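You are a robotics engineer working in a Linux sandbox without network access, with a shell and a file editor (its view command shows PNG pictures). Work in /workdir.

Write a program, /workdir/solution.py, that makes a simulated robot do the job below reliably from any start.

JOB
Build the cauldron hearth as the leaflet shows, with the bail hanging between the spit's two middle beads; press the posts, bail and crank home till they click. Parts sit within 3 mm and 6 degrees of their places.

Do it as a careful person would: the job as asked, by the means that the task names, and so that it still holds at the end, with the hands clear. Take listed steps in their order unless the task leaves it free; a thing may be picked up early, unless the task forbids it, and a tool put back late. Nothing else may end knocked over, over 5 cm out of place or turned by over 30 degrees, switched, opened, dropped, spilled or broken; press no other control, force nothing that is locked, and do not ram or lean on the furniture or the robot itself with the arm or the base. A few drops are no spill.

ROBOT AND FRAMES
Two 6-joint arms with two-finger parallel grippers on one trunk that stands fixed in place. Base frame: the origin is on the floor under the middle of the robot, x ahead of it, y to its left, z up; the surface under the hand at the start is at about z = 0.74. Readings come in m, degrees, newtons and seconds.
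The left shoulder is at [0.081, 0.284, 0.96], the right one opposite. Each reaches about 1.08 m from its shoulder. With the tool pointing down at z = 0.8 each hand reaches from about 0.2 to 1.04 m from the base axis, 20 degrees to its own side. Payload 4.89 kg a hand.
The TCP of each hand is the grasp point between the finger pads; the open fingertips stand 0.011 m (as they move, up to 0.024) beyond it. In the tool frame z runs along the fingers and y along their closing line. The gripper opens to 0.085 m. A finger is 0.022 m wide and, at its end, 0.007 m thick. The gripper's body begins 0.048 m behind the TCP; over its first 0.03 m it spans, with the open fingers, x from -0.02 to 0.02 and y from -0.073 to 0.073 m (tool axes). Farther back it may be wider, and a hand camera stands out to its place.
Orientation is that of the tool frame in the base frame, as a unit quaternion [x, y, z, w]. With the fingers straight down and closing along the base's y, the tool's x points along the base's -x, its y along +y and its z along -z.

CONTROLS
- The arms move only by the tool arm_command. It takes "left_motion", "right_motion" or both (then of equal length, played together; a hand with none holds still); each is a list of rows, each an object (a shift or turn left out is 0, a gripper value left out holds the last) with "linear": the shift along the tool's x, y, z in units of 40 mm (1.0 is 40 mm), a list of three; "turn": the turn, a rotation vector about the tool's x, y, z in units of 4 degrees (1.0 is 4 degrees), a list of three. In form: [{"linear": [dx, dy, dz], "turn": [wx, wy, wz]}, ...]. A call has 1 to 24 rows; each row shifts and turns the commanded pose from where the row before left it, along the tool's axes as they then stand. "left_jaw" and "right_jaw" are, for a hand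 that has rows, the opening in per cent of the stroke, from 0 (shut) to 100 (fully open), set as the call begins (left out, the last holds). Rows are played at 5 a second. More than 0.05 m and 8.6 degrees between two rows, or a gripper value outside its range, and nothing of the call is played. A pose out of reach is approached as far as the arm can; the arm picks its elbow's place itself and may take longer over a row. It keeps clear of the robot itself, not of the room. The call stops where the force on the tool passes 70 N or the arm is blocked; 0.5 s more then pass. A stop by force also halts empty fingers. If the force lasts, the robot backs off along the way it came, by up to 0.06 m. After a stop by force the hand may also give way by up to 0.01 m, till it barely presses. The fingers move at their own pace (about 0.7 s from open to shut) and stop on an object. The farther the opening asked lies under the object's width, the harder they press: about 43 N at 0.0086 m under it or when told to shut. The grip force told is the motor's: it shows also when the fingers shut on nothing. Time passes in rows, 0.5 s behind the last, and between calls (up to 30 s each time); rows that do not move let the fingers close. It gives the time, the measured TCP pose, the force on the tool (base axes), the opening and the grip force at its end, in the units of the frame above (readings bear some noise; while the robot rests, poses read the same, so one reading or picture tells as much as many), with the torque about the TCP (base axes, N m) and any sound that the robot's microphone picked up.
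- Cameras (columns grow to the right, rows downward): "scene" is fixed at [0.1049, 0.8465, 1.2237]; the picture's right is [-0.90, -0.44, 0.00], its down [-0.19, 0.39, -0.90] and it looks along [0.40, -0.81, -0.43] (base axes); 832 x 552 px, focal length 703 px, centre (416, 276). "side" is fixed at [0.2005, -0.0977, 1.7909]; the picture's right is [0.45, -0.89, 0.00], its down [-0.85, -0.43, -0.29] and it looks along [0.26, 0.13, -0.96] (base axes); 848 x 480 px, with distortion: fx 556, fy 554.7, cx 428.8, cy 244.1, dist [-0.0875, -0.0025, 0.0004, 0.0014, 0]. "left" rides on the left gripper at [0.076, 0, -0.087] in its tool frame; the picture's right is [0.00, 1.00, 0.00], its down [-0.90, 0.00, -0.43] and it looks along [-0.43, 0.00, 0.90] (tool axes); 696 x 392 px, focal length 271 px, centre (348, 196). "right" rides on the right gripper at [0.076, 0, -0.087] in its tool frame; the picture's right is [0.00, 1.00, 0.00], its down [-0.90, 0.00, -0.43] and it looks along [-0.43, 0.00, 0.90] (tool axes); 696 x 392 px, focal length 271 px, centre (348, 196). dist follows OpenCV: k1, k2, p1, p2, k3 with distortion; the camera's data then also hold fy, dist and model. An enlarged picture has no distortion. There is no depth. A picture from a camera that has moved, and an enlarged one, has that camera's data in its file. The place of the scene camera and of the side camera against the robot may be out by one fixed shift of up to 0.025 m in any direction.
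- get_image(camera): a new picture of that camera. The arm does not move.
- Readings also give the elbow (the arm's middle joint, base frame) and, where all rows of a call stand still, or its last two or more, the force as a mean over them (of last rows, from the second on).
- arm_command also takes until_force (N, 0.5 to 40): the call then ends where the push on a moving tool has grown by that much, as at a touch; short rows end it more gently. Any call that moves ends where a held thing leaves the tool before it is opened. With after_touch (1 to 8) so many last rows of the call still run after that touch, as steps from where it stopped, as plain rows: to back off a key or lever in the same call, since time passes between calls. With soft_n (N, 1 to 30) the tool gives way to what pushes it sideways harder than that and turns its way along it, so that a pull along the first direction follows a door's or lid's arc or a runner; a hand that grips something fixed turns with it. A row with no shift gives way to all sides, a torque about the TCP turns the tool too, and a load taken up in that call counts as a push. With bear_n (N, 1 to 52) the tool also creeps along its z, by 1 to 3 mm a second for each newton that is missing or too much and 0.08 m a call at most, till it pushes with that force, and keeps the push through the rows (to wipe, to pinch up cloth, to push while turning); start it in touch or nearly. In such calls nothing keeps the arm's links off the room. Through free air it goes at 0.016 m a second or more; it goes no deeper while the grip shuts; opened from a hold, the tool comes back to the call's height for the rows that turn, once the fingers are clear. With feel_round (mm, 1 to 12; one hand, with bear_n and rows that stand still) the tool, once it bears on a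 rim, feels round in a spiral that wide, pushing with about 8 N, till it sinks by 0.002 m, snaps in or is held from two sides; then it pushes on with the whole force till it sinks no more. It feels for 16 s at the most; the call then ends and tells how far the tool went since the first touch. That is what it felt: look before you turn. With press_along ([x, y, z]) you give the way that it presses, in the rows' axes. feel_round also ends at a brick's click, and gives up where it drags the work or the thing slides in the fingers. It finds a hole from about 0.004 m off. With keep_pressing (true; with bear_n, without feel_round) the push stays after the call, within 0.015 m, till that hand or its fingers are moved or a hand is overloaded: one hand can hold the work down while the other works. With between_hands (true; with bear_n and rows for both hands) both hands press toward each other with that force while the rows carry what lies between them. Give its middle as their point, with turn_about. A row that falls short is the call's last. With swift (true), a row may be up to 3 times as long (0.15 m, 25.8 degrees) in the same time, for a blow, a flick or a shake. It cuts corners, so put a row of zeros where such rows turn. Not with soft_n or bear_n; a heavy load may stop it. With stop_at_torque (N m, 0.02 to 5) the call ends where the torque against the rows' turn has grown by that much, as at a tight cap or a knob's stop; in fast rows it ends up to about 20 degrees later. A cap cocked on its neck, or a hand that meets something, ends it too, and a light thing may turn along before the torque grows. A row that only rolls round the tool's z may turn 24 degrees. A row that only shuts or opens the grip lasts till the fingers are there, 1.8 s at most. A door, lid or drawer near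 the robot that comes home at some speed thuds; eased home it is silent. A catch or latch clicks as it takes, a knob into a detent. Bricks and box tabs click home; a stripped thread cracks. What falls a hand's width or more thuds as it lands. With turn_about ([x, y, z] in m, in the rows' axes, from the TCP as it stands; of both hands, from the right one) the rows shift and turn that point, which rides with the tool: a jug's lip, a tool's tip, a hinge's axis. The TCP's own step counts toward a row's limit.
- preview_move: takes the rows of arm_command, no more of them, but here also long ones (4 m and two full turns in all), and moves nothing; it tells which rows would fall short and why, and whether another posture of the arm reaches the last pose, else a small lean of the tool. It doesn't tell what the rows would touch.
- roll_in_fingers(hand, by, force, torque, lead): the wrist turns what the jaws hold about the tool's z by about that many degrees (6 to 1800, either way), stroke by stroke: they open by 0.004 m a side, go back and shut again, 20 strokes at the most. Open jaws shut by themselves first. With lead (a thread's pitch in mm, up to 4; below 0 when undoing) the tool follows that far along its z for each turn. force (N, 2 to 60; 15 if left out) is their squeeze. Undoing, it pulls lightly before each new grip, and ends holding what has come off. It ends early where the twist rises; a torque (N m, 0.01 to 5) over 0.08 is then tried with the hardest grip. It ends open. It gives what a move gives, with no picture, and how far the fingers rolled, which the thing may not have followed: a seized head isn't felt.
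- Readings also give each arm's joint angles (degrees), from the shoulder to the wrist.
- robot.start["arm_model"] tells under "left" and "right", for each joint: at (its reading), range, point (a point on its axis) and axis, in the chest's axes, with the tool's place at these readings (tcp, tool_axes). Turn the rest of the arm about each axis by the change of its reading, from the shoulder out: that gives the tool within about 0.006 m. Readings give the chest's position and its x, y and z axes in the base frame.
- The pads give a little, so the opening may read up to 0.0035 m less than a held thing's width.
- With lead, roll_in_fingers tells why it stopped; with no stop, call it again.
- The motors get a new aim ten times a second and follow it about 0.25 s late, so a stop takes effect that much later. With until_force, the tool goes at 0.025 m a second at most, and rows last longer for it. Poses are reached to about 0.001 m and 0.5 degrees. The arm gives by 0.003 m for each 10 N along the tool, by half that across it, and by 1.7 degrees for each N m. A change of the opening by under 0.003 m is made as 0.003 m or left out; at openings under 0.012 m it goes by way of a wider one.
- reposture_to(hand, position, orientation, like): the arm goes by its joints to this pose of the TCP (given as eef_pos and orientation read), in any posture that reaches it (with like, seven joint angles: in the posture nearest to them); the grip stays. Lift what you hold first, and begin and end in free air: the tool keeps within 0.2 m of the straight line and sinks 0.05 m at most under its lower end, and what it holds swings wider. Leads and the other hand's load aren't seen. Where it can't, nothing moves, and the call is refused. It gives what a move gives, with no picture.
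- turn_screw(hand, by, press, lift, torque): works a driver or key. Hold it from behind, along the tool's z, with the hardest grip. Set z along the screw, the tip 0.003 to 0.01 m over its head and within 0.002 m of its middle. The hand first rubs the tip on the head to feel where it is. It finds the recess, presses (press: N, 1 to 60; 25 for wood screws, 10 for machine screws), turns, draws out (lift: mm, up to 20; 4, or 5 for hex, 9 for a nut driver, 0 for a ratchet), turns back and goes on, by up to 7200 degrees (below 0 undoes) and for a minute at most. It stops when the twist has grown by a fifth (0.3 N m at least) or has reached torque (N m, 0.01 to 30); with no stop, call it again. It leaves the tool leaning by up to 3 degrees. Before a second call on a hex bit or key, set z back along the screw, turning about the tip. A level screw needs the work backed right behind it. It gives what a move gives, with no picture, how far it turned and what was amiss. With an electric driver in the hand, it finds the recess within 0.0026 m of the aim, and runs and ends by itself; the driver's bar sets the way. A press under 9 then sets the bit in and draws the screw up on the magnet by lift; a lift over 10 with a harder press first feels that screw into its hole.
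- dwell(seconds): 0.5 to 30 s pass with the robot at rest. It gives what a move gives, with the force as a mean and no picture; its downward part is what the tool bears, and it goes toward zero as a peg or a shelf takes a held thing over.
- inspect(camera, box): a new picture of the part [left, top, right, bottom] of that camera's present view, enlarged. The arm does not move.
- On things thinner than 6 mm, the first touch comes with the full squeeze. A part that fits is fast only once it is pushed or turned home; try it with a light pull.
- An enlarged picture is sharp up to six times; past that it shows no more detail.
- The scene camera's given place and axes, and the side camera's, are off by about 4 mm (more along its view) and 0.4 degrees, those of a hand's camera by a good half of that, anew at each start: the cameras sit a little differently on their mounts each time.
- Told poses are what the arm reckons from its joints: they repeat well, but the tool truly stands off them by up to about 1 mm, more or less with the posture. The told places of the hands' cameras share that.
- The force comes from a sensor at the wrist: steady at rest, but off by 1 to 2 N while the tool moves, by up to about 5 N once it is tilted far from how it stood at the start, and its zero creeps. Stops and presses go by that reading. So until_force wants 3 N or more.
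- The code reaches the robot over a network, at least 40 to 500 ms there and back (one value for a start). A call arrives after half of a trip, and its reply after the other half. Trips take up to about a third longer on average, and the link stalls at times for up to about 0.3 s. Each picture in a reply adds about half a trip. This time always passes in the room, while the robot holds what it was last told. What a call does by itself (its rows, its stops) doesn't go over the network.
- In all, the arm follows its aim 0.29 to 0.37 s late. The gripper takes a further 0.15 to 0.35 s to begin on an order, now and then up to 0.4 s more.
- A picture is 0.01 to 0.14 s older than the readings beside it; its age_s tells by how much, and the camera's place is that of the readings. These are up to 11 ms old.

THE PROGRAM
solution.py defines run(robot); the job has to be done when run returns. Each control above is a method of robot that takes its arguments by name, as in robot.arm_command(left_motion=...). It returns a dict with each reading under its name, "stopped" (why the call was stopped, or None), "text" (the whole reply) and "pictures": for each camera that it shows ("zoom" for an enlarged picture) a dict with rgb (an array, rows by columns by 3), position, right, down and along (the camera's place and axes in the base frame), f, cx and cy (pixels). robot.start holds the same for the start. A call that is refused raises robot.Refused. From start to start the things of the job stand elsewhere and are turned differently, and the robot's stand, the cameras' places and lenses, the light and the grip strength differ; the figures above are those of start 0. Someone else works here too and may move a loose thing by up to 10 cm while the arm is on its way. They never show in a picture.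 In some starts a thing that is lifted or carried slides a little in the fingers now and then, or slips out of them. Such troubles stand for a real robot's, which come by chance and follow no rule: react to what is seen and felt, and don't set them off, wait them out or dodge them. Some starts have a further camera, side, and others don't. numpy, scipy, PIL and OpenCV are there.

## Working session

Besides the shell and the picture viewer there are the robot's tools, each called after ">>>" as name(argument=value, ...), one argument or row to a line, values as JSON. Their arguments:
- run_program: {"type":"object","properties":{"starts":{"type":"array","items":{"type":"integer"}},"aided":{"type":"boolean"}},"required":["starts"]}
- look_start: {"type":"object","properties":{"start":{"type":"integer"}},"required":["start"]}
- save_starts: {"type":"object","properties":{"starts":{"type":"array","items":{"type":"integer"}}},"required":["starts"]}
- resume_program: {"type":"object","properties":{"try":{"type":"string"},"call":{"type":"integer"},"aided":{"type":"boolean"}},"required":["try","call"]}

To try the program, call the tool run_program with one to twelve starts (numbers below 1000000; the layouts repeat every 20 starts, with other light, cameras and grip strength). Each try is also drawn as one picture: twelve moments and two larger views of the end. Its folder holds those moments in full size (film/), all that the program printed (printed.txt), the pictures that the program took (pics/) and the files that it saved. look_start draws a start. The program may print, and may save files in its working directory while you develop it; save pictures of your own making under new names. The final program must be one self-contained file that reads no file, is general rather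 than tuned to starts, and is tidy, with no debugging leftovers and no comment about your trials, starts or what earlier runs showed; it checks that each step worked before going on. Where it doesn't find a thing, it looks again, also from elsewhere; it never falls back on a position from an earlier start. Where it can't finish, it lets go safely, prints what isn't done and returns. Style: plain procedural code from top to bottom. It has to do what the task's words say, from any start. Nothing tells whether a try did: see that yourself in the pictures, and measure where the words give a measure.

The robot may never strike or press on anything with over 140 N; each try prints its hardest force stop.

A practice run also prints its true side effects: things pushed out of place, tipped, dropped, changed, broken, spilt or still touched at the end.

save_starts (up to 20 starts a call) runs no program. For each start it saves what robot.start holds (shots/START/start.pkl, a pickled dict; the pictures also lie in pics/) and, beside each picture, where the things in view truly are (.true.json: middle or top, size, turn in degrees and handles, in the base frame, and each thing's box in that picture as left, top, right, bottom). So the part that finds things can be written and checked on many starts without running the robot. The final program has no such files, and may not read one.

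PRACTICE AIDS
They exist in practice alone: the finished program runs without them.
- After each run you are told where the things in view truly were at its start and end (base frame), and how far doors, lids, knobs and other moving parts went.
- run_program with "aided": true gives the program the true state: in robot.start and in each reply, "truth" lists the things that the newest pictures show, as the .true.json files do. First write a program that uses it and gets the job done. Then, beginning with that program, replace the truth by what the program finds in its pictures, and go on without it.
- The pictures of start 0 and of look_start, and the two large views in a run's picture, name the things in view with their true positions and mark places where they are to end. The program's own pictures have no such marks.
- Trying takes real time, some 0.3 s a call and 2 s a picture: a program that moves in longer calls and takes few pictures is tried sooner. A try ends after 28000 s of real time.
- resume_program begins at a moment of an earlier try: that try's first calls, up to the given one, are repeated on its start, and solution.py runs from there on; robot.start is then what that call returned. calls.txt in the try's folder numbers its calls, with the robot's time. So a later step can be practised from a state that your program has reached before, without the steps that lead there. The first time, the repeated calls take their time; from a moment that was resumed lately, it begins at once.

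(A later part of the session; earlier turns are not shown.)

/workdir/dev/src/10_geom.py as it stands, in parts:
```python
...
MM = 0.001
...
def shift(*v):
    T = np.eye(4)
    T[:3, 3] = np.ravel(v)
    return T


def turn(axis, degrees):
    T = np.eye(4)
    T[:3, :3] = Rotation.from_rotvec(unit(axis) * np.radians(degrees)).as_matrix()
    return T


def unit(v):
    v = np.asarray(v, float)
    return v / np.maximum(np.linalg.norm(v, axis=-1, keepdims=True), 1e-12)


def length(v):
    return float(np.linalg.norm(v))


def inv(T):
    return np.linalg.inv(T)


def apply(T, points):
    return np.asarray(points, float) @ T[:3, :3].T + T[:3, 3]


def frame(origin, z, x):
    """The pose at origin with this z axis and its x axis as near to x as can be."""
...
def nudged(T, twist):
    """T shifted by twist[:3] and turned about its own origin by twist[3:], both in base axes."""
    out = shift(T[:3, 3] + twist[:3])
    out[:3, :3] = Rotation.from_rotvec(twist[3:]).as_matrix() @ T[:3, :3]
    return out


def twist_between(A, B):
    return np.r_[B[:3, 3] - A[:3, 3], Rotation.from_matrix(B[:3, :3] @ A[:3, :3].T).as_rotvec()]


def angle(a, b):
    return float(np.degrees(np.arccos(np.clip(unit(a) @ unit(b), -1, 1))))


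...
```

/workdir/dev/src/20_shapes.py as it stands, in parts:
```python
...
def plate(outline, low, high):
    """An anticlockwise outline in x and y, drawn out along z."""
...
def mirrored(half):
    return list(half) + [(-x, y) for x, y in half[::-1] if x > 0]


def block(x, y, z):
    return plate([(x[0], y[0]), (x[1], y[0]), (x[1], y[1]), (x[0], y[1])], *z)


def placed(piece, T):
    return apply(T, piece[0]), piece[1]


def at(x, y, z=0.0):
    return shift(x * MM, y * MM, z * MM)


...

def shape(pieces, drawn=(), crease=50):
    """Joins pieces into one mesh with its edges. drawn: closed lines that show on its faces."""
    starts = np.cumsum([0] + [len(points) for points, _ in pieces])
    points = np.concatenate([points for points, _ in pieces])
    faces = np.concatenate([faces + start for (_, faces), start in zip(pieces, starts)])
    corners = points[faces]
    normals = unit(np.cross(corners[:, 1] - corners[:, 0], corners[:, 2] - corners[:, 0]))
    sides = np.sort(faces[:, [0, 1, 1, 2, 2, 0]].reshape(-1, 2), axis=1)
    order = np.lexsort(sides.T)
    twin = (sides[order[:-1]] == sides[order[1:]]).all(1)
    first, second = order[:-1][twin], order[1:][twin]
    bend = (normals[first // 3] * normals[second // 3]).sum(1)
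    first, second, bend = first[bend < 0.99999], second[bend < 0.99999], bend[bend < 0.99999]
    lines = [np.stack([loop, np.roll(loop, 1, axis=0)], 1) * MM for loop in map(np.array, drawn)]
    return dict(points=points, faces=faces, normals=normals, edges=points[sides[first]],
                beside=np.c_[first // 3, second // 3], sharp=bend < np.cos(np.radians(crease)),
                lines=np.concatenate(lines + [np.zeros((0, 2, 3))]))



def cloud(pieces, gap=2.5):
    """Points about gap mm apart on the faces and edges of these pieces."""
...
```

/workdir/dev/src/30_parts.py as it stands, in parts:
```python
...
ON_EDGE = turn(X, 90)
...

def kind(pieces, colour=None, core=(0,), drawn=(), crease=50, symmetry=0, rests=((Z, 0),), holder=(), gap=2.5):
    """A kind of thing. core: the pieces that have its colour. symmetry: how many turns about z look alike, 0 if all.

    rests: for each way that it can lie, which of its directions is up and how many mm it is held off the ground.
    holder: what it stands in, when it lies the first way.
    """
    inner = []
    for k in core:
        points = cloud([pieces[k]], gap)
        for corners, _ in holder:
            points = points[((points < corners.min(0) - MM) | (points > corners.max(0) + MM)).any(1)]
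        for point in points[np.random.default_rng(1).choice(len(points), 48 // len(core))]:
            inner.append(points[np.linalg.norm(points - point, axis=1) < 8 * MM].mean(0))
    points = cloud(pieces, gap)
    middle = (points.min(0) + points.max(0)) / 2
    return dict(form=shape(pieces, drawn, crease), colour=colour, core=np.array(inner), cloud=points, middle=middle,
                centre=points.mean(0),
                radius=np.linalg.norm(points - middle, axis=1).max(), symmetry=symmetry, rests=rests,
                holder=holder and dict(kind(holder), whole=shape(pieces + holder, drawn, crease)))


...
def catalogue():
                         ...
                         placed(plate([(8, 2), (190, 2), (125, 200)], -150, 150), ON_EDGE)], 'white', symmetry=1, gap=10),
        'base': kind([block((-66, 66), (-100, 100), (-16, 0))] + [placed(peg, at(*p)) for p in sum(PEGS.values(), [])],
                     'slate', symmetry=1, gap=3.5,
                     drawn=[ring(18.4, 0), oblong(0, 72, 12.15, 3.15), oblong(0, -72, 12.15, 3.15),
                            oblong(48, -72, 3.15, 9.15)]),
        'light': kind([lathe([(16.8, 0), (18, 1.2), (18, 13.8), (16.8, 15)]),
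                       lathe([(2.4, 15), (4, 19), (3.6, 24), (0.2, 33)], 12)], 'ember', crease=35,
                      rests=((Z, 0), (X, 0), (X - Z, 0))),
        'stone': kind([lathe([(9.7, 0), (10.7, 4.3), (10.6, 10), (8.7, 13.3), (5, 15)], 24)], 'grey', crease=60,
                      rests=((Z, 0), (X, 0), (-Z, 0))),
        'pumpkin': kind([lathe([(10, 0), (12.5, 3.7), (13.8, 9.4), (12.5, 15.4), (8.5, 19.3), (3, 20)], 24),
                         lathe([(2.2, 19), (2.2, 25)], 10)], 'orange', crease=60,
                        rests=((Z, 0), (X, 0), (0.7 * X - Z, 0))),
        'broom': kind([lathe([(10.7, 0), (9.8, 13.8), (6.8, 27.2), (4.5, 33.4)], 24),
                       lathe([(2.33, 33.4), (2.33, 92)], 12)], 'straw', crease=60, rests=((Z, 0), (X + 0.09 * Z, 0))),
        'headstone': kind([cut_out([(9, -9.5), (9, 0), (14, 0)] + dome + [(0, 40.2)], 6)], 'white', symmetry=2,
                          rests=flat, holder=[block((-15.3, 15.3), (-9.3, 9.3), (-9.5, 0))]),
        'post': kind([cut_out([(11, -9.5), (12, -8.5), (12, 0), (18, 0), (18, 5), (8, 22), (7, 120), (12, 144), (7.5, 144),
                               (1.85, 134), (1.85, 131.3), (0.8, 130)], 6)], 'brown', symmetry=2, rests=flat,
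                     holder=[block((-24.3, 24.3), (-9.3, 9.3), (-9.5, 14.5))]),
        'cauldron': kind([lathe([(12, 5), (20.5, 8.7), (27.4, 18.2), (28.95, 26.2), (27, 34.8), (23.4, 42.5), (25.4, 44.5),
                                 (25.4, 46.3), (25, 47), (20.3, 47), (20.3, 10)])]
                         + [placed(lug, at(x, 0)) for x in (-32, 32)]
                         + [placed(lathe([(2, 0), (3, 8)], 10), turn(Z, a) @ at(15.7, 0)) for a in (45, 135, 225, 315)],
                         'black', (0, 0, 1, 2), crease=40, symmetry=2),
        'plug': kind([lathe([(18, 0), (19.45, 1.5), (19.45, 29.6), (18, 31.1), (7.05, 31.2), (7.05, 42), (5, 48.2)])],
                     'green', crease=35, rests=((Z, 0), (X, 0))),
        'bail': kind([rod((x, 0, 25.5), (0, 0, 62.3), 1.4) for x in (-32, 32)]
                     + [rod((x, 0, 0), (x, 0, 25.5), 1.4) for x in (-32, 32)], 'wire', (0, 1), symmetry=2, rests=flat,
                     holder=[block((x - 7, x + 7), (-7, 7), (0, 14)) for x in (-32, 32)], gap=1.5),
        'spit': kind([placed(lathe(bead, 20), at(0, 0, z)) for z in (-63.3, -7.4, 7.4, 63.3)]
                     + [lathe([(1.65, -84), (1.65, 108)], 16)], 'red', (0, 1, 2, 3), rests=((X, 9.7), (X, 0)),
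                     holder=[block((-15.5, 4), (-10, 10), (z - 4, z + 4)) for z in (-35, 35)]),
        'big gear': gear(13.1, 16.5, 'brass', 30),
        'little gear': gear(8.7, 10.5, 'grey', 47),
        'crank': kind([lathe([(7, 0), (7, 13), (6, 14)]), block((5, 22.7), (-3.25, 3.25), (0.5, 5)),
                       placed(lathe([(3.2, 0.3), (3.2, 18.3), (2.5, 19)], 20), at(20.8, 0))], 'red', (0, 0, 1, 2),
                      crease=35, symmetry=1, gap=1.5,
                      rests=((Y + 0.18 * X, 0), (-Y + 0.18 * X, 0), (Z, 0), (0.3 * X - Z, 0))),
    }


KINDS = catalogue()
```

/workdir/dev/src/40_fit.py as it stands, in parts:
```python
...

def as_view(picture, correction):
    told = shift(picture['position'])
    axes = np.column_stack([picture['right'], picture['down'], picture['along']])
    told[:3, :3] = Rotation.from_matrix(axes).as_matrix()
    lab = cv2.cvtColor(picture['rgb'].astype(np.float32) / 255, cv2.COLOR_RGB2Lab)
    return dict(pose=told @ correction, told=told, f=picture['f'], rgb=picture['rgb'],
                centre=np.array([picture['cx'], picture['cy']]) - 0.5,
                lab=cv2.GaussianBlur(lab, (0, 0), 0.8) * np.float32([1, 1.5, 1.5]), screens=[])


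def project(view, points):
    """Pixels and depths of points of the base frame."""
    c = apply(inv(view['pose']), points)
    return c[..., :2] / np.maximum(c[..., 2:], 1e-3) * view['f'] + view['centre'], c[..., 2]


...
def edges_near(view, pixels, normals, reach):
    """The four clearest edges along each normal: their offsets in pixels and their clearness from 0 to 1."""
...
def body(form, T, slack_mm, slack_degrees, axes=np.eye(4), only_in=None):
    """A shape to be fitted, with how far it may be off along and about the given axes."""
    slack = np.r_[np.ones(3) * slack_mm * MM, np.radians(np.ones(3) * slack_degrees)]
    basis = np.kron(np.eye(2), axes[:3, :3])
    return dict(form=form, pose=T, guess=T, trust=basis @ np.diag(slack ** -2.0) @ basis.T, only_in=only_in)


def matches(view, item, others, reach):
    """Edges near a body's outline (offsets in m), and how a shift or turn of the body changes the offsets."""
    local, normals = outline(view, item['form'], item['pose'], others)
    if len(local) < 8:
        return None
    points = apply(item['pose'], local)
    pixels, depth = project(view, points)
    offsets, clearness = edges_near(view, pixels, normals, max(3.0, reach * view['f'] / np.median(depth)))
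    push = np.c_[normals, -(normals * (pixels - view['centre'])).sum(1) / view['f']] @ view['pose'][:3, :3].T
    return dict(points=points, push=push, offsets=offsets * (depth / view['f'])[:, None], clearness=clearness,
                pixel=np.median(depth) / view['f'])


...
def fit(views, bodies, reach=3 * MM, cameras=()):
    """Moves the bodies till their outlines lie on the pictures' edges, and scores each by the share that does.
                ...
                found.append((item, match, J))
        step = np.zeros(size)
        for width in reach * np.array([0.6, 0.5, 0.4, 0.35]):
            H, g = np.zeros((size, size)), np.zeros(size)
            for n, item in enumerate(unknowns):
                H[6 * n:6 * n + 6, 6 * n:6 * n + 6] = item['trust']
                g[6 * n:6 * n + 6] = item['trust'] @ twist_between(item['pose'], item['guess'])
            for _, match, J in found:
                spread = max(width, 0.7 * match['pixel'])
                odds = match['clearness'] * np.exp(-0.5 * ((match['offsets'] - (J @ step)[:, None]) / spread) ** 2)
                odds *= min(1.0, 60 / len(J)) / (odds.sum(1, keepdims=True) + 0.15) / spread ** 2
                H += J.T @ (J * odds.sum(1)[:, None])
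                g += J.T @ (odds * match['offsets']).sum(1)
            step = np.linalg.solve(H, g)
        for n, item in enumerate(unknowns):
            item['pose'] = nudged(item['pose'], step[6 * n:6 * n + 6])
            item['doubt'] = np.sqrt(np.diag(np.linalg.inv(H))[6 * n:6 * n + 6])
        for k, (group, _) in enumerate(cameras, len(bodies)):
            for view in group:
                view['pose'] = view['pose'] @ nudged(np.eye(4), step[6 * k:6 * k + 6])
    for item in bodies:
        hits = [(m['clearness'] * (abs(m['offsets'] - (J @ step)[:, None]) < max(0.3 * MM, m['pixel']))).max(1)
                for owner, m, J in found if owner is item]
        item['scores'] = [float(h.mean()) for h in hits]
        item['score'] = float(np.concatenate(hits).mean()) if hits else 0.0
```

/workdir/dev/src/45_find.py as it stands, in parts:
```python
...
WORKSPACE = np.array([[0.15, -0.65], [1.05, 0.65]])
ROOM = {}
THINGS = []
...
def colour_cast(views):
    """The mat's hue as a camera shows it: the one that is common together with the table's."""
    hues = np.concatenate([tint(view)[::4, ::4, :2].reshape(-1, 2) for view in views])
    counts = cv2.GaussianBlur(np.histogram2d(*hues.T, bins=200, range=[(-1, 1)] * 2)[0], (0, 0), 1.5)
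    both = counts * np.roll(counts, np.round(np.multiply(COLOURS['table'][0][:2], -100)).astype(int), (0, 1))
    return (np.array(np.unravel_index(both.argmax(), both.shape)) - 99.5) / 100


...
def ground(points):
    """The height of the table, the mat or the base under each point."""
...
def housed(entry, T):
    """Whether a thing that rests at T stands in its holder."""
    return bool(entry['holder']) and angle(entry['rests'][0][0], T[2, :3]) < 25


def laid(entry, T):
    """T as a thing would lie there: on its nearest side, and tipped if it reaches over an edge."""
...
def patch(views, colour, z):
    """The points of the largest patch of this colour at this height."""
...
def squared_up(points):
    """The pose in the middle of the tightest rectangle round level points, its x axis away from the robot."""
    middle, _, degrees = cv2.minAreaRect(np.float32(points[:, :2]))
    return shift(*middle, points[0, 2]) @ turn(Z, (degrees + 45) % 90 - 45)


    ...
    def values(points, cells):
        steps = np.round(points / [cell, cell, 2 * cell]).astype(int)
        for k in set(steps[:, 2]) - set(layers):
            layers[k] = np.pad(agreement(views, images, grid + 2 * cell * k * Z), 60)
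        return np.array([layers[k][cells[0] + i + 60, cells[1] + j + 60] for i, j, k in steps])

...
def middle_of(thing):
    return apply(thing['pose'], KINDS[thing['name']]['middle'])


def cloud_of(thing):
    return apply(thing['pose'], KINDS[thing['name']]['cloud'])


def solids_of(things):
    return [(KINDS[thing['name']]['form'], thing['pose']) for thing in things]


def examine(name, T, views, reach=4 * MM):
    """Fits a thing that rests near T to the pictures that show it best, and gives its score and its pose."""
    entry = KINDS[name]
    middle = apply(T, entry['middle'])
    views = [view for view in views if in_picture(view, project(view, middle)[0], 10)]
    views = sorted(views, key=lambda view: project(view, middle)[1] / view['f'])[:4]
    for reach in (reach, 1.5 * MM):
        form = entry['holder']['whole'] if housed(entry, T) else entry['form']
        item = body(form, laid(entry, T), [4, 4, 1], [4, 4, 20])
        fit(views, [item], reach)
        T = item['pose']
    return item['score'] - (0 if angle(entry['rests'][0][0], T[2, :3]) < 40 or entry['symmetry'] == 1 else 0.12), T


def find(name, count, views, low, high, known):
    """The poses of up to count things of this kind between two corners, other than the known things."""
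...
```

View /tmp/a.png

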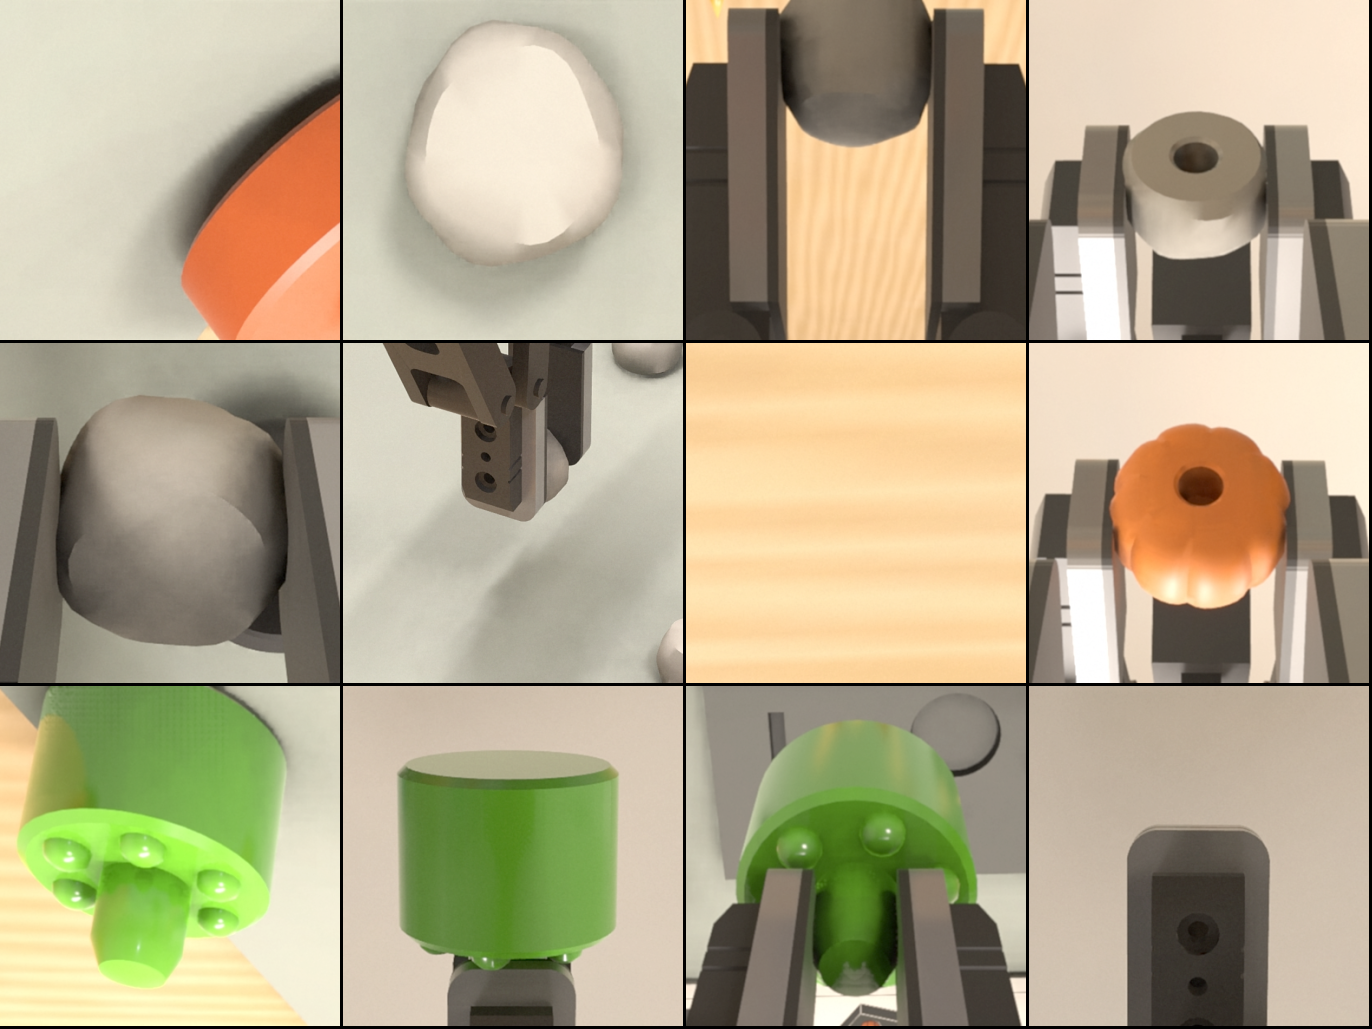

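```bash
cd /workdir/dev; python3 - <<'E'
p='/workdir/dev/src/20_shapes.py'; s=open(p).read()
s=s.replace('''def shape(pieces, drawn=(), crease=50):
    """Joins pieces into one mesh with its edges. drawn: closed lines that show on its faces."""''','''def shape(pieces, drawn=(), crease=50, rough=0.0):
    """Joins pieces into one mesh with its edges. drawn: closed lines on its faces. rough: how lumpy the real one is."""''')
s=s.replace("lines=np.concatenate(lines + [np.zeros((0, 2, 3))]))\n\n\n\n","lines=np.concatenate(lines + [np.zeros((0, 2, 3))]), rough=rough * MM)\n\n\n")
open(p,'w').write(s)
p='/workdir/dev/src/30_parts.py'; s=open(p).read()
s=s.replace("holder=(), gap=2.5):","holder=(), gap=2.5, rough=0.0):").replace("form=shape(pieces, drawn, crease), colour","form=shape(pieces, drawn, crease, rough), colour")
s=s.replace("'grey', crease=60,\n","'grey', crease=60, rough=0.7,\n").replace("'orange', crease=60,\n","'orange', crease=60, rough=0.5,\n")
open(p,'w').write(s)
p='/workdir/dev/src/40_fit.py'; s=open(p).read()
s=s.replace("    offsets, clearness = edges_near(view, pixels, normals, max(3.0, reach * view['f'] / np.median(depth)))\n",
"    pixel, rough = np.median(depth) / view['f'], item['form']['rough']\n    offsets, clearness = edges_near(view, pixels, normals, max(3.0, reach / pixel, 2.5 * rough / pixel))\n")
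s=s.replace("pixel=np.median(depth) / view['f'])","blur=max(pixel, rough))").replace("match['pixel']","match['blur']").replace("m['pixel']","m['blur']")
s=s.replace('''def as_view(picture, correction):
    told''','''def as_view(picture, camera):
    told''').replace("return dict(pose=told @ correction, told=told,","return dict(pose=told @ camera['correction'], told=told, camera=camera,")
open(p,'w').write(s)
E
sed -i "s/m\['pixel'\]/m['blur']/" util.py
cat > src/50_arm.py <<'E'


# ---------------------------------------------------------------- the arms and the cameras

DOWN = frame([0, 0, 0], -Z, -X)
MOUNT = frame([0.0758, 0, -0.0874], [-0.43, 0, 0.9028], Y)
STROKE = 0.085
JOINTS = [0, 1, 3, 4, 5, 6]
STATE = {}
HANDS = {}
CAMERAS = {}


class Trouble(Exception):
    """A step went wrong; the text says how."""


def connect(robot):
    STATE['robot'] = robot
    chest = np.array(robot.start['chest position'])
    for name, side in (('left', 1), ('right', -1)):
        model = robot.start['arm_model'][name]
        axes = np.array(model['tool_axes'])
        HANDS[name] = dict(name=name, side=side, zero=np.array(model['at'])[JOINTS], load=None,
                           limits=np.array(model['range'])[JOINTS], pivots=np.array(model['point'])[JOINTS] + chest,
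                           axes=unit(np.array(model['axis'])[JOINTS]),
                           zero_pose=frame(model['tcp'] + chest, axes[2], axes[0]))
    for name in ('left', 'right', 'scene'):
        CAMERAS[name] = dict(correction=np.eye(4))
        CAMERAS[name]['first'] = as_view(robot.start['pictures'][name], CAMERAS[name])
    take_readings(robot.start)


def other(hand):
    return HANDS['left' if hand['name'] == 'right' else 'right']


def take_readings(reply):
    for name, hand in HANDS.items():
        hand['pose'] = shift(reply[name + '_eef_pos'])
        hand['pose'][:3, :3] = Rotation.from_quat(reply[name + '_orientation']).as_matrix()
        hand['joints'] = np.array(reply[name + '_joint angles'])[JOINTS]
        hand['force'] = np.array(reply.get(name + '_mean force') or reply[name + '_wrist_force'])
        hand['width'] = reply[name + '_gripper_width']
    return reply


def forward(hand, joints):
    """The tool's pose at these joint angles, with a point on each joint's axis and those axes."""
    T, pivots, axes = np.eye(4), [], []
    turns = Rotation.from_rotvec(hand['axes'] * np.radians(joints - hand['zero'])[:, None]).as_matrix()
    for R, pivot, axis in zip(turns, hand['pivots'], hand['axes']):
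        pivots.append(apply(T, pivot))
        axes.append(T[:3, :3] @ axis)
        link = shift(pivot - R @ pivot)
        link[:3, :3] = R
        T = T @ link
    return T @ hand['zero_pose'], np.array(pivots), np.array(axes)


def joints_for(hand, T, near=(0, 15, 110, 125, 90, 0), spare=6):
    """The joint angles that reach T with the elbow up, or None unless they have so many degrees to spare."""
    joints = np.array(near, float)
    weights = np.array([1, 1, 1, 0.25, 0.25, 0.25])
    for _ in range(30):
        now, pivots, axes = forward(hand, joints)
        error = twist_between(now, T)
        if length(error * weights) < 0.5 * MM:
            break
        spin = axes[5] @ error[3:]
        if abs(spin) > 0.3:
            joints[5] += np.degrees(spin)
            continue
        J = (np.c_[np.cross(axes, now[:3, 3] - pivots), axes] * weights).T
        step = np.degrees(np.linalg.solve(J.T @ J + 1e-5 * np.eye(6), J.T @ (error * weights)))
        joints += step * min(1, 20 / abs(step).max())
    else:
        return None
    joints[5] = (joints[5] + 180) % 360 - 180
    low = np.maximum(hand['limits'][:, 0], [-125, -65, 14, -66, 12, -180]) + spare
    high = np.minimum(hand['limits'][:, 1], [125, 95, 159, 265, 168, 180]) - spare
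    return joints if (joints > low).all() and (joints < high).all() else None


def between(A, B, step=0.04, degrees=8.0):
    """Evenly spaced poses from A (left out) to B."""
    twist = twist_between(A, B)
    count = int(np.ceil(max(length(twist[:3]) / step, np.degrees(length(twist[3:])) / degrees, 0.5)))
    return [nudged(A, twist * (k + 1) / count) for k in range(count)]


def rows_for(hand, poses):
    steps = [twist_between(np.eye(4), inv(A) @ B) for A, B in zip([hand['pose']] + poses, poses)]
    return [dict(linear=(s[:3] / 0.04).tolist(), turn=(np.degrees(s[3:]) / 4).tolist()) for s in steps]


def command(**arguments):
    return take_readings(STATE['robot'].arm_command(**arguments))


def play(hand, poses, opening=None, **options):
    """Sends the tool through the poses, till a call is stopped."""
    if opening is not None:
        options[hand['name'] + '_jaw'] = float(np.clip(100 * opening / STROKE, 0, 100))
    rows = rows_for(hand, poses)
    for k in range(0, len(rows), 24):
        reply = command(**{hand['name'] + '_motion': rows[k:k + 24]}, **options)
        if reply['stopped']:
            break
    return reply


def set_jaw(hand, opening):
    return play(hand, [hand['pose']], opening)


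def sweep(hand, poses, opening=None):
    """A move through free air."""
    reply = play(hand, poses + poses[-1:], opening)
    if reply['stopped']:
        raise Trouble(f'the {hand["name"]} hand was stopped: {reply["stopped"]}')


def settle(hand, T, within=0.2 * MM):
    """Brings the tool to T, which is near, and corrects what the arm falls short by."""
    for _ in range(4):
        error = twist_between(hand['pose'], T)
        if length(error[:3]) < within and length(error[3:]) * 0.08 < within:
            return
        sweep(hand, between(hand['pose'], T, 0.015, 4))
    if length(twist_between(hand['pose'], T)[:3]) > 3 * MM:
        raise Trouble(f'the {hand["name"]} hand does not get to its place')


def fingertip(width):
    """How far the fingertips stand beyond the TCP at this opening."""
    return np.sqrt(0.0571 ** 2 - (width / 2 - 0.0055) ** 2) - 0.0326


def fingers(width):
    """The shape of the two fingers in the tool's frame."""
    tip, inner = fingertip(width) / MM, width / 2 / MM
    corner = [(6.5 + 4.5 * np.cos(a), tip - 4.5 + 4.5 * np.sin(a)) for a in np.radians(np.arange(0, 91, 22.5))]
    pad = plate(mirrored([(11, tip - 37.2)] + corner), inner, inner + 6.6)
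    back = block((-9.3, 9.3), (tip - 46, tip - 6.7), (inner + 6.6, inner + 13))
    return shape([placed(piece, turn(Z, a) @ ON_EDGE) for piece in (pad, back) for a in (0, 180)])


def lens(name):
    """What a camera takes in as it stands now, without taking a picture."""
    camera = CAMERAS[name]
    told = HANDS[name]['pose'] @ MOUNT if name in HANDS else camera['first']['told']
    return dict(camera['first'], pose=told @ camera['correction'])


def enlarged(name, box):
    view = as_view(STATE['robot'].inspect(camera=name, box=[int(round(v)) for v in box])['pictures']['zoom'], CAMERAS[name])
    view['screens'] = [(fingers(hand['width']), hand['pose']) for hand in HANDS.values()]
    return view


def look(name, points, margin=8 * MM):
    """A picture from this camera, enlarged round the points."""
    camera = lens(name)
    size = np.array(camera['rgb'].shape[1::-1])
    pixels, depth = project(camera, np.reshape(points, (-1, 3)))
    low, high = np.clip(pixels.min(0), 0, size), np.clip(pixels.max(0), 0, size)
    half = size * np.clip(((high - low) / 2 + margin * camera['f'] / depth.mean()) / size, 1 / 12, 0.5).max()
    middle = np.clip((low + high) / 2, half, size - half)
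    return enlarged(name, [*(middle - half), *(middle + half)])
E
cat > src/60_plan.py <<'E'


# ---------------------------------------------------------------- planning moves and grips

HIGH = 1.12


def hand_boxes(width, spread):
    """Boxes (low and high corner, tool frame) round the half of the hand at y > 0, as it opens from width by spread."""
    tip, inner, outer = fingertip(width) / MM, width / 2 / MM, (width + spread) / 2 / MM
    return MM * np.array([[(-11, inner, tip - 38), (11, outer + 6.6, tip)],
                          [(-9.3, inner, tip - 46), (9.3, outer + 13.5, tip - 6.7)],
                          [(-20, inner, tip - 62), (20, outer + 36, tip - 33)],
                          [(-25, inner, -92), (25, 80, tip - 47)],
                          [(-25, 0, -100), (25, 50, -48)],
                          [(-46, 0, -200), (46, 46, -76)],
                          [(-62, 0, -130), (108, 24, -75)],
                          [(-70, 0, -310), (70, 70, -175)]])


def obstacles(without=()):
    """Points on all that stands above the ground, apart from these things."""
    things = [thing for thing in THINGS + [ROOM['leaflet'], ROOM['base']] if not any(thing is t for t in without)]
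    points = np.concatenate([cloud_of(thing) for thing in things] + ROOM['holders'])
    return cKDTree(points[points[:, 2] > ground(points) + 1.5 * MM])


def clearance(T, boxes, around, load=None):
    """How far the hand at T, with its load (points in the tool's frame), is from the obstacles and from the ground."""
    local = apply(inv(T), around.data)
    local[:, 1] = abs(local[:, 1])
    local = local[((local > boxes.min((0, 1)) - 0.03) & (local < boxes.max((0, 1)) + 0.03)).all(1)][:, None]
    gap = np.linalg.norm(np.maximum(np.maximum(boxes[:, 0] - local, local - boxes[:, 1]), 0), axis=2).min(initial=0.03)
    shares = np.indices((3, 3, 2)).reshape(3, -1).T[:, None] / [2, 2, 1]
    points = (boxes[:, 0] + shares * (boxes[:, 1] - boxes[:, 0])).reshape(-1, 3)
    points = apply(T, np.r_[points, points * [1, -1, 1]])
    if load is not None:
        gap = min(gap, around.query(apply(T, load), distance_upper_bound=0.03)[0].min())
        points = np.r_[points, apply(T, load)]
    return gap, (points[:, 2] - ground(points)).min()


def carried(hand):
    """What the hand holds, with all that hangs on it."""
    return family(hand['load']) if hand['load'] else []


def family(thing):
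    return [thing] + [t for part in THINGS if part['on'] is thing for t in family(part)]


def move_thing(thing, T):
    change = T @ inv(thing['pose'])
    for member in family(thing):
        member['pose'] = change @ member['pose']


def raised(T, z):
    return shift(0, 0, z - T[2, 3]) @ T


def route(hand, T, opening):
    """Poses from where the tool is to T: up, across at the lowest height that is free, and down. None if there is none."""
    start, end = hand['joints'], joints_for(hand, T)
    if end is None:
        return None
    here = hand['pose']
    misfit = twist_between(forward(hand, start)[0], here)
    count = int(abs(end - start).max() / 6) + 1
    arc = [nudged(forward(hand, start + (end - start) * s)[0], misfit * (1 - s)) for s in np.arange(1, count) / count] + [T]
    narrow = min(hand['width'], opening)
    boxes, around, load = hand_boxes(narrow, abs(hand['width'] - opening)), obstacles(carried(hand)), None
    if hand['load']:
        move_thing(hand['load'], here @ hand['grip'])
        load = apply(inv(here), np.concatenate([cloud_of(thing)[::3] for thing in carried(hand)]))
    at_ends = min(0.015, *clearance(here, boxes, around, load), *clearance(T, boxes, around, load))
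    for level in np.arange(max(here[2, 3], T[2, 3]), HIGH + 0.08, 0.02):
        corners = [here] + [raised(pose, level) for pose in [here] + arc] + [T]
        poses, joints = [], start
        for k, (A, B) in enumerate(zip(corners, corners[1:])):
            need = at_ends - 2 * MM if k in (0, len(corners) - 2) or level < max(here[2, 3], T[2, 3]) + 0.01 else 0.015
            joints = joints_for(hand, B, joints, 1)
            if joints is None or any(min(clearance(P, boxes, around, load)) < need for P in between(A, B, 0.015)):
                break
            poses += between(A, B, 0.03 if hand['load'] else 0.045)
        else:
            return poses
    return None


def travel(hand, T, opening=None, within=2 * MM):
    poses = route(hand, T, hand['width'] if opening is None else opening)
    if poses is None:
        raise Trouble(f'the {hand["name"]} hand has no free way')
    sweep(hand, poses, opening)
    settle(hand, T, within)


def parking(hand):
    return shift(0.62, 0.56 * hand['side'], HIGH) @ DOWN


def park(hand):
    if length(twist_between(hand['pose'], parking(hand))) > 0.02:
        travel(hand, parking(hand))


def hold(point, width, depth, spins=(0,), lean=0, ways=None, cost=0.0):
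    """Grips round a point (mm) of a part: the fingers close along its y turned by a spin, and reach depth beyond it.

    ways: (lean about the closing line, depth, the pads' offset sideways, cost) for each grip.
    """
    ways = ways or [(lean + a, depth * share, offset, (a / 40) ** 2 + 1.5 * (1 - share) + abs(offset) / 12)
                    for a in range(-48, 49, 12) for share in (1, 0.5) for offset in (0, 6, -6)]
    return [dict(tool=at(*point) @ turn(Z, spin) @ turn(Y, a) @ DOWN @ at(offset, 0, deep - fingertip(width * MM) / MM),
                 width=width * MM, cost=cost + extra) for spin in spins for a, deep, offset, extra in ways]


GRIPS = {
    'light': hold((0, 0, 10), 35.6, 4),
    'stone': hold((0, 0, 7.5), 21.6, 5),
    'pumpkin': hold((0, 0, 9.5), 27.2, 5.5),
    'broom': hold((0, 0, 62), 4.8, 12) + hold((0, 0, 62), 4.8, 3, cost=1),
    'headstone': hold((0, 0, 26), 6, 12) + hold((0, 0, 22), 28, 3, (90,), cost=2),
    'post': hold((0, 0, 124), 6, 12) + hold((0, 0, 100), 14.5, 3, (90,), cost=2),
    'cauldron': hold((0, 0, 26), 57.9, 7),
    'plug': hold((0, 0, 40.5), 14, 3.5),
    'bail': hold((0, 0, 56), 2.8, 10),
    'spit': hold((0, 0, 93), 3.3, 7, lean=-90),
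    'big gear': hold((0, 0, 3), 10.8, 0, ways=[(34, 0, 11, 0)]),
    'little gear': hold((0, 0, 3), 10.4, 0, ways=[(34, 0, 11, 0)]),
    'crank': hold((8.5, 0, 12), 31, 4.5, (90, 270), 90) + hold((8.5, 0, 12), 31, 4.5, (90, 270), -90),
}


def alike(name, step=15):
    """The turns about its z that leave a thing as it was."""
    symmetry = KINDS[name]['symmetry']
    return [turn(Z, a) for a in np.arange(0, 360, 360 / symmetry if symmetry else step)]


def way_out(T):
    """The direction nearest to up in which the open fingers slide off what they held."""
    return unit(Z - T[2, 1] * T[:3, 1])


def rating(hand, T, boxes, around, away):
    """What it costs to have the tool at T, and to get there from T shifted by away."""
    tilt = angle(T[:3, 2], -Z)
    if tilt > 62:
        return np.inf
    gaps = np.array([clearance(shift(away * share) @ T, boxes, around) for share in (0, 0.25, 0.5, 1)]).min(0)
    joints = joints_for(hand, T) if gaps.min() > 0.6 * MM else None
    if joints is None or joints_for(hand, shift(away) @ T, joints) is None:
        return np.inf
    return (tilt / 35) ** 2 + 2 * max(0, 1 - gaps[0] / 0.008) + 0.4 * (joints[5] / 120) ** 2


def best_place(hand, thing, goal, grip, width, around):
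    """The cost and the pose, among those alike to goal, at which a thing with this pose in the tool is best let go."""
    boxes = hand_boxes(width, max(6 * MM, 14 * MM - width))
    options = [goal @ spin for spin in alike(thing['name'])]
    return min(((rating(hand, T @ inv(grip), boxes, around, 0.03 * goal[:3, 2]), T) for T in options), key=lambda o: o[0])


def plan_grip(thing, goal, hands):
    """The best hand and grip to take a thing and put it at goal, or None."""
    around, best = obstacles(family(thing)), dict(cost=np.inf)
    for grip in sorted(GRIPS[thing['name']], key=lambda grip: grip['cost']):
        if grip['cost'] + 0.3 > best['cost']:
            break
        boxes = hand_boxes(grip['width'], 10 * MM)
        for hand in hands:
            options = [thing['pose'] @ spin @ grip['tool'] for spin in alike(thing['name'])]
            cost, T = min(((rating(hand, T, boxes, around, 0.045 * way_out(T)), T) for T in options), key=lambda o: o[0])
            cost += grip['cost'] + max(0, -3 * hand['side'] * (T[1, 3] - ROOM['base']['pose'][1, 3]))
            if cost < best['cost']:
                cost += best_place(hand, thing, goal, inv(grip['tool']), grip['width'], around)[0]
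            if cost < best['cost']:
                best = dict(grip, cost=cost, hand=hand, pose=T)
    return best if 'hand' in best else None
E
cat > src/70_survey.py <<'E'


# ---------------------------------------------------------------- looking round

KIT = {'light': 1, 'pumpkin': 2, 'plug': 1, 'cauldron': 1, 'spit': 1, 'broom': 1, 'post': 2, 'bail': 1, 'big gear': 1,
       'crank': 1, 'headstone': 1, 'little gear': 1, 'stone': 5}


def scan(hand, stations):
    """Pictures of the table from high above these points."""
    views, (rows, columns) = [], CAMERAS[hand['name']]['first']['rgb'].shape[:2]
    sweep(hand, between(hand['pose'], raised(hand['pose'], HIGH)))
    for x, y in stations:
        sweep(hand, between(hand['pose'], shift(x, y, HIGH) @ DOWN))
        views.append(enlarged(hand['name'], [0.19 * columns, 0, 0.81 * columns, 0.62 * rows]))
        views[-1]['screens'] += solids_of([ROOM['leaflet']] if 'leaflet' in ROOM else [])
    return views


def scan_side(hand, offset=0.0):
    stations = [(0.68, 0.36), (0.51, 0.36), (0.34, 0.36), (0.34, 0.12), (0.51, 0.12), (0.68, 0.12)]
    return scan(hand, [(x + offset, (y + offset) * hand['side']) for x, y in stations])


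def correct(views):
    """Takes over what a fit found for the camera of these views."""
    views[0]['camera']['correction'] = inv(views[0]['told']) @ views[0]['pose']


def finger_view(hand):
    """A picture of the open fingers, which tell where the hand's camera truly sits."""
    view = look(hand['name'], apply(hand['pose'], [[0, 0.05, 0], [0, -0.05, 0], [0, 0, -0.02]]))
    view['screens'] = []
    item = body(fingers(hand['width']), hand['pose'], 0.05, 0.02, only_in=view)
    fit([view], [item], 6 * MM, [([view], 3, 0.05)])
    correct([view])
    return view, item


def furnish(views):
    """Finds the mat, the base and the leaflet, roughly."""
    patches = [patch(views, colour, ROOM['table'] + z * MM) for colour, z in (('mat', 6), ('slate', 22), ('white', 10))]
    if min(map(len, patches)) < 1000:
        return False
    mat = squared_up(patches[0])
    mat = mat @ shift(apply(inv(mat), patches[0])[:, 0].min() + KINDS['mat']['form']['points'][:, 0].max(), 0, 0)
    paper = apply(inv(mat), patches[2])
    leaflet = mat @ shift(np.percentile(paper[:, 0], 0.5), (paper[:, 1].min() + paper[:, 1].max()) / 2, 0)
    for name, T in (('leaflet', leaflet), ('mat', mat), ('base', squared_up(patches[1]))):
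        item = body(KINDS[name]['form'], T, [10, 10, 2], [0.05, 0.05, 3])
        fit(views, [item], 12 * MM)
        ROOM[name] = dict(name=name, pose=item['pose'])
    return item['score'] > 0.4


def calibrate(hand, views, finger):
    """Corrects the hand's camera from its pictures of the fingers and of the base, two of them taken sideways."""
    base = ROOM['base']
    for spin in (75, -75):
        T = raised(base['pose'], 0.99) @ turn(Z, spin) @ at(-20, 0) @ DOWN
        if route(hand, T, hand['width']):
            travel(hand, T)
            views = views + [look(hand['name'], cloud_of(base))]
    item = body(KINDS['base']['form'], base['pose'], 4, [0.05, 0.05, 2])
    views = views + [finger[0]]
    fit(views, [item, finger[1]], 3 * MM, [(views, 2, 0.3)])
    correct(views)
    return item['pose']


def calibrate_scene():
    """Corrects the scene camera from its picture of the base and of what stands round it."""
    base = ROOM['base']
    near = [thing for thing in THINGS if length(middle_of(thing) - middle_of(base)) < 0.2]
    view = look('scene', np.concatenate([cloud_of(thing) for thing in [base] + near]), 0.03)
    trials = []
    for i, j in np.ndindex(5, 5):
        trial, item = dict(view, pose=view['pose'] @ at(12 * i - 24, 12 * j - 24)), body(KINDS['base']['form'], base['pose'], 0.02, 0.01)
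        fit([trial], [item], 10 * MM, [([trial], 12, 0.2)])
        trials.append((item['score'], trial))
    view = max(trials, key=lambda trial: trial[0])[1]
    items = [body(KINDS['base']['form'], base['pose'], 0.02, 0.01)] + [body(form_of(t), t['pose'], 0.7, 0.5) for t in near]
    fit([view], items, 4 * MM, [([view], 10, 0.4)])
    correct([view])
    return items[0]['score']


def add_things(views):
    """Notes the parts of the kit that these pictures show and that were still missing."""
    for name, count in KIT.items():
        count -= sum(thing['name'] == name for thing in THINGS)
        for T in find(name, count, views, *WORKSPACE, THINGS) if count else []:
            THINGS.append(dict(name=name, pose=T, on=None))
            if housed(KINDS[name], T):
                ROOM['holders'].append(apply(T, KINDS[name]['holder']['cloud']))


def survey():
    ROOM.update(table=0.74, holders=[])
    hands = list(HANDS.values())
    finger = [finger_view(hand) for hand in hands]
    for hand in hands:
        sweep(hand, between(hand['pose'], raised(hand['pose'], HIGH)) + between(raised(hand['pose'], HIGH), parking(hand)))
    views = [[], []]
    for offset in (0, 0.04, 0.08):
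        for hand, own in zip(hands, views):
            own += scan_side(hand, offset)
            sweep(hand, between(hand['pose'], parking(hand)))
            CAMERAS[hand['name']]['cast'] = colour_cast(own)
        if offset == 0 or not THINGS:
            if not furnish(sum(views, [])):
                continue
            poses = []
            for hand, own, view in zip(hands, views, finger):
                poses.append(calibrate(hand, own, view))
                park(hand)
            ROOM['base']['pose'] = nudged(poses[0], twist_between(*poses) / 2)
            level = ROOM['base']['pose'][2, 3] - 0.016
            ROOM['mat']['pose'], ROOM['table'] = raised(ROOM['mat']['pose'], level), level - 0.006
        for view in sum(views, []):
            view['screens'] = solids_of([ROOM['leaflet']])
        add_things(sum(views, []))
        if len(THINGS) == sum(KIT.values()):
            return calibrate_scene()
    raise Trouble('the kit is not all to be seen')
E
python3 - <<'E'
p='/workdir/dev/src/45_find.py'; s=open(p).read()
s=s.replace('''def solids_of(things):
    return [(KINDS[thing['name']]['form'], thing['pose']) for thing in things]
''','''def form_of(thing):
    """A thing's shape, with its holder if it stands in one."""
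    entry = KINDS[thing['name']]
    return entry['holder']['whole'] if not thing.get('on') and housed(entry, thing['pose']) else entry['form']


def solids_of(things):
    return [(form_of(thing), thing['pose']) for thing in things]
''')
s=s.replace('''        form = entry['holder']['whole'] if housed(entry, T) else entry['form']
        item = body(form, laid(entry, T),''','''        item = body(form_of(dict(name=name, pose=T)), laid(entry, T),''')
open(p,'w').write(s)
E
```

```text
(no output)
```

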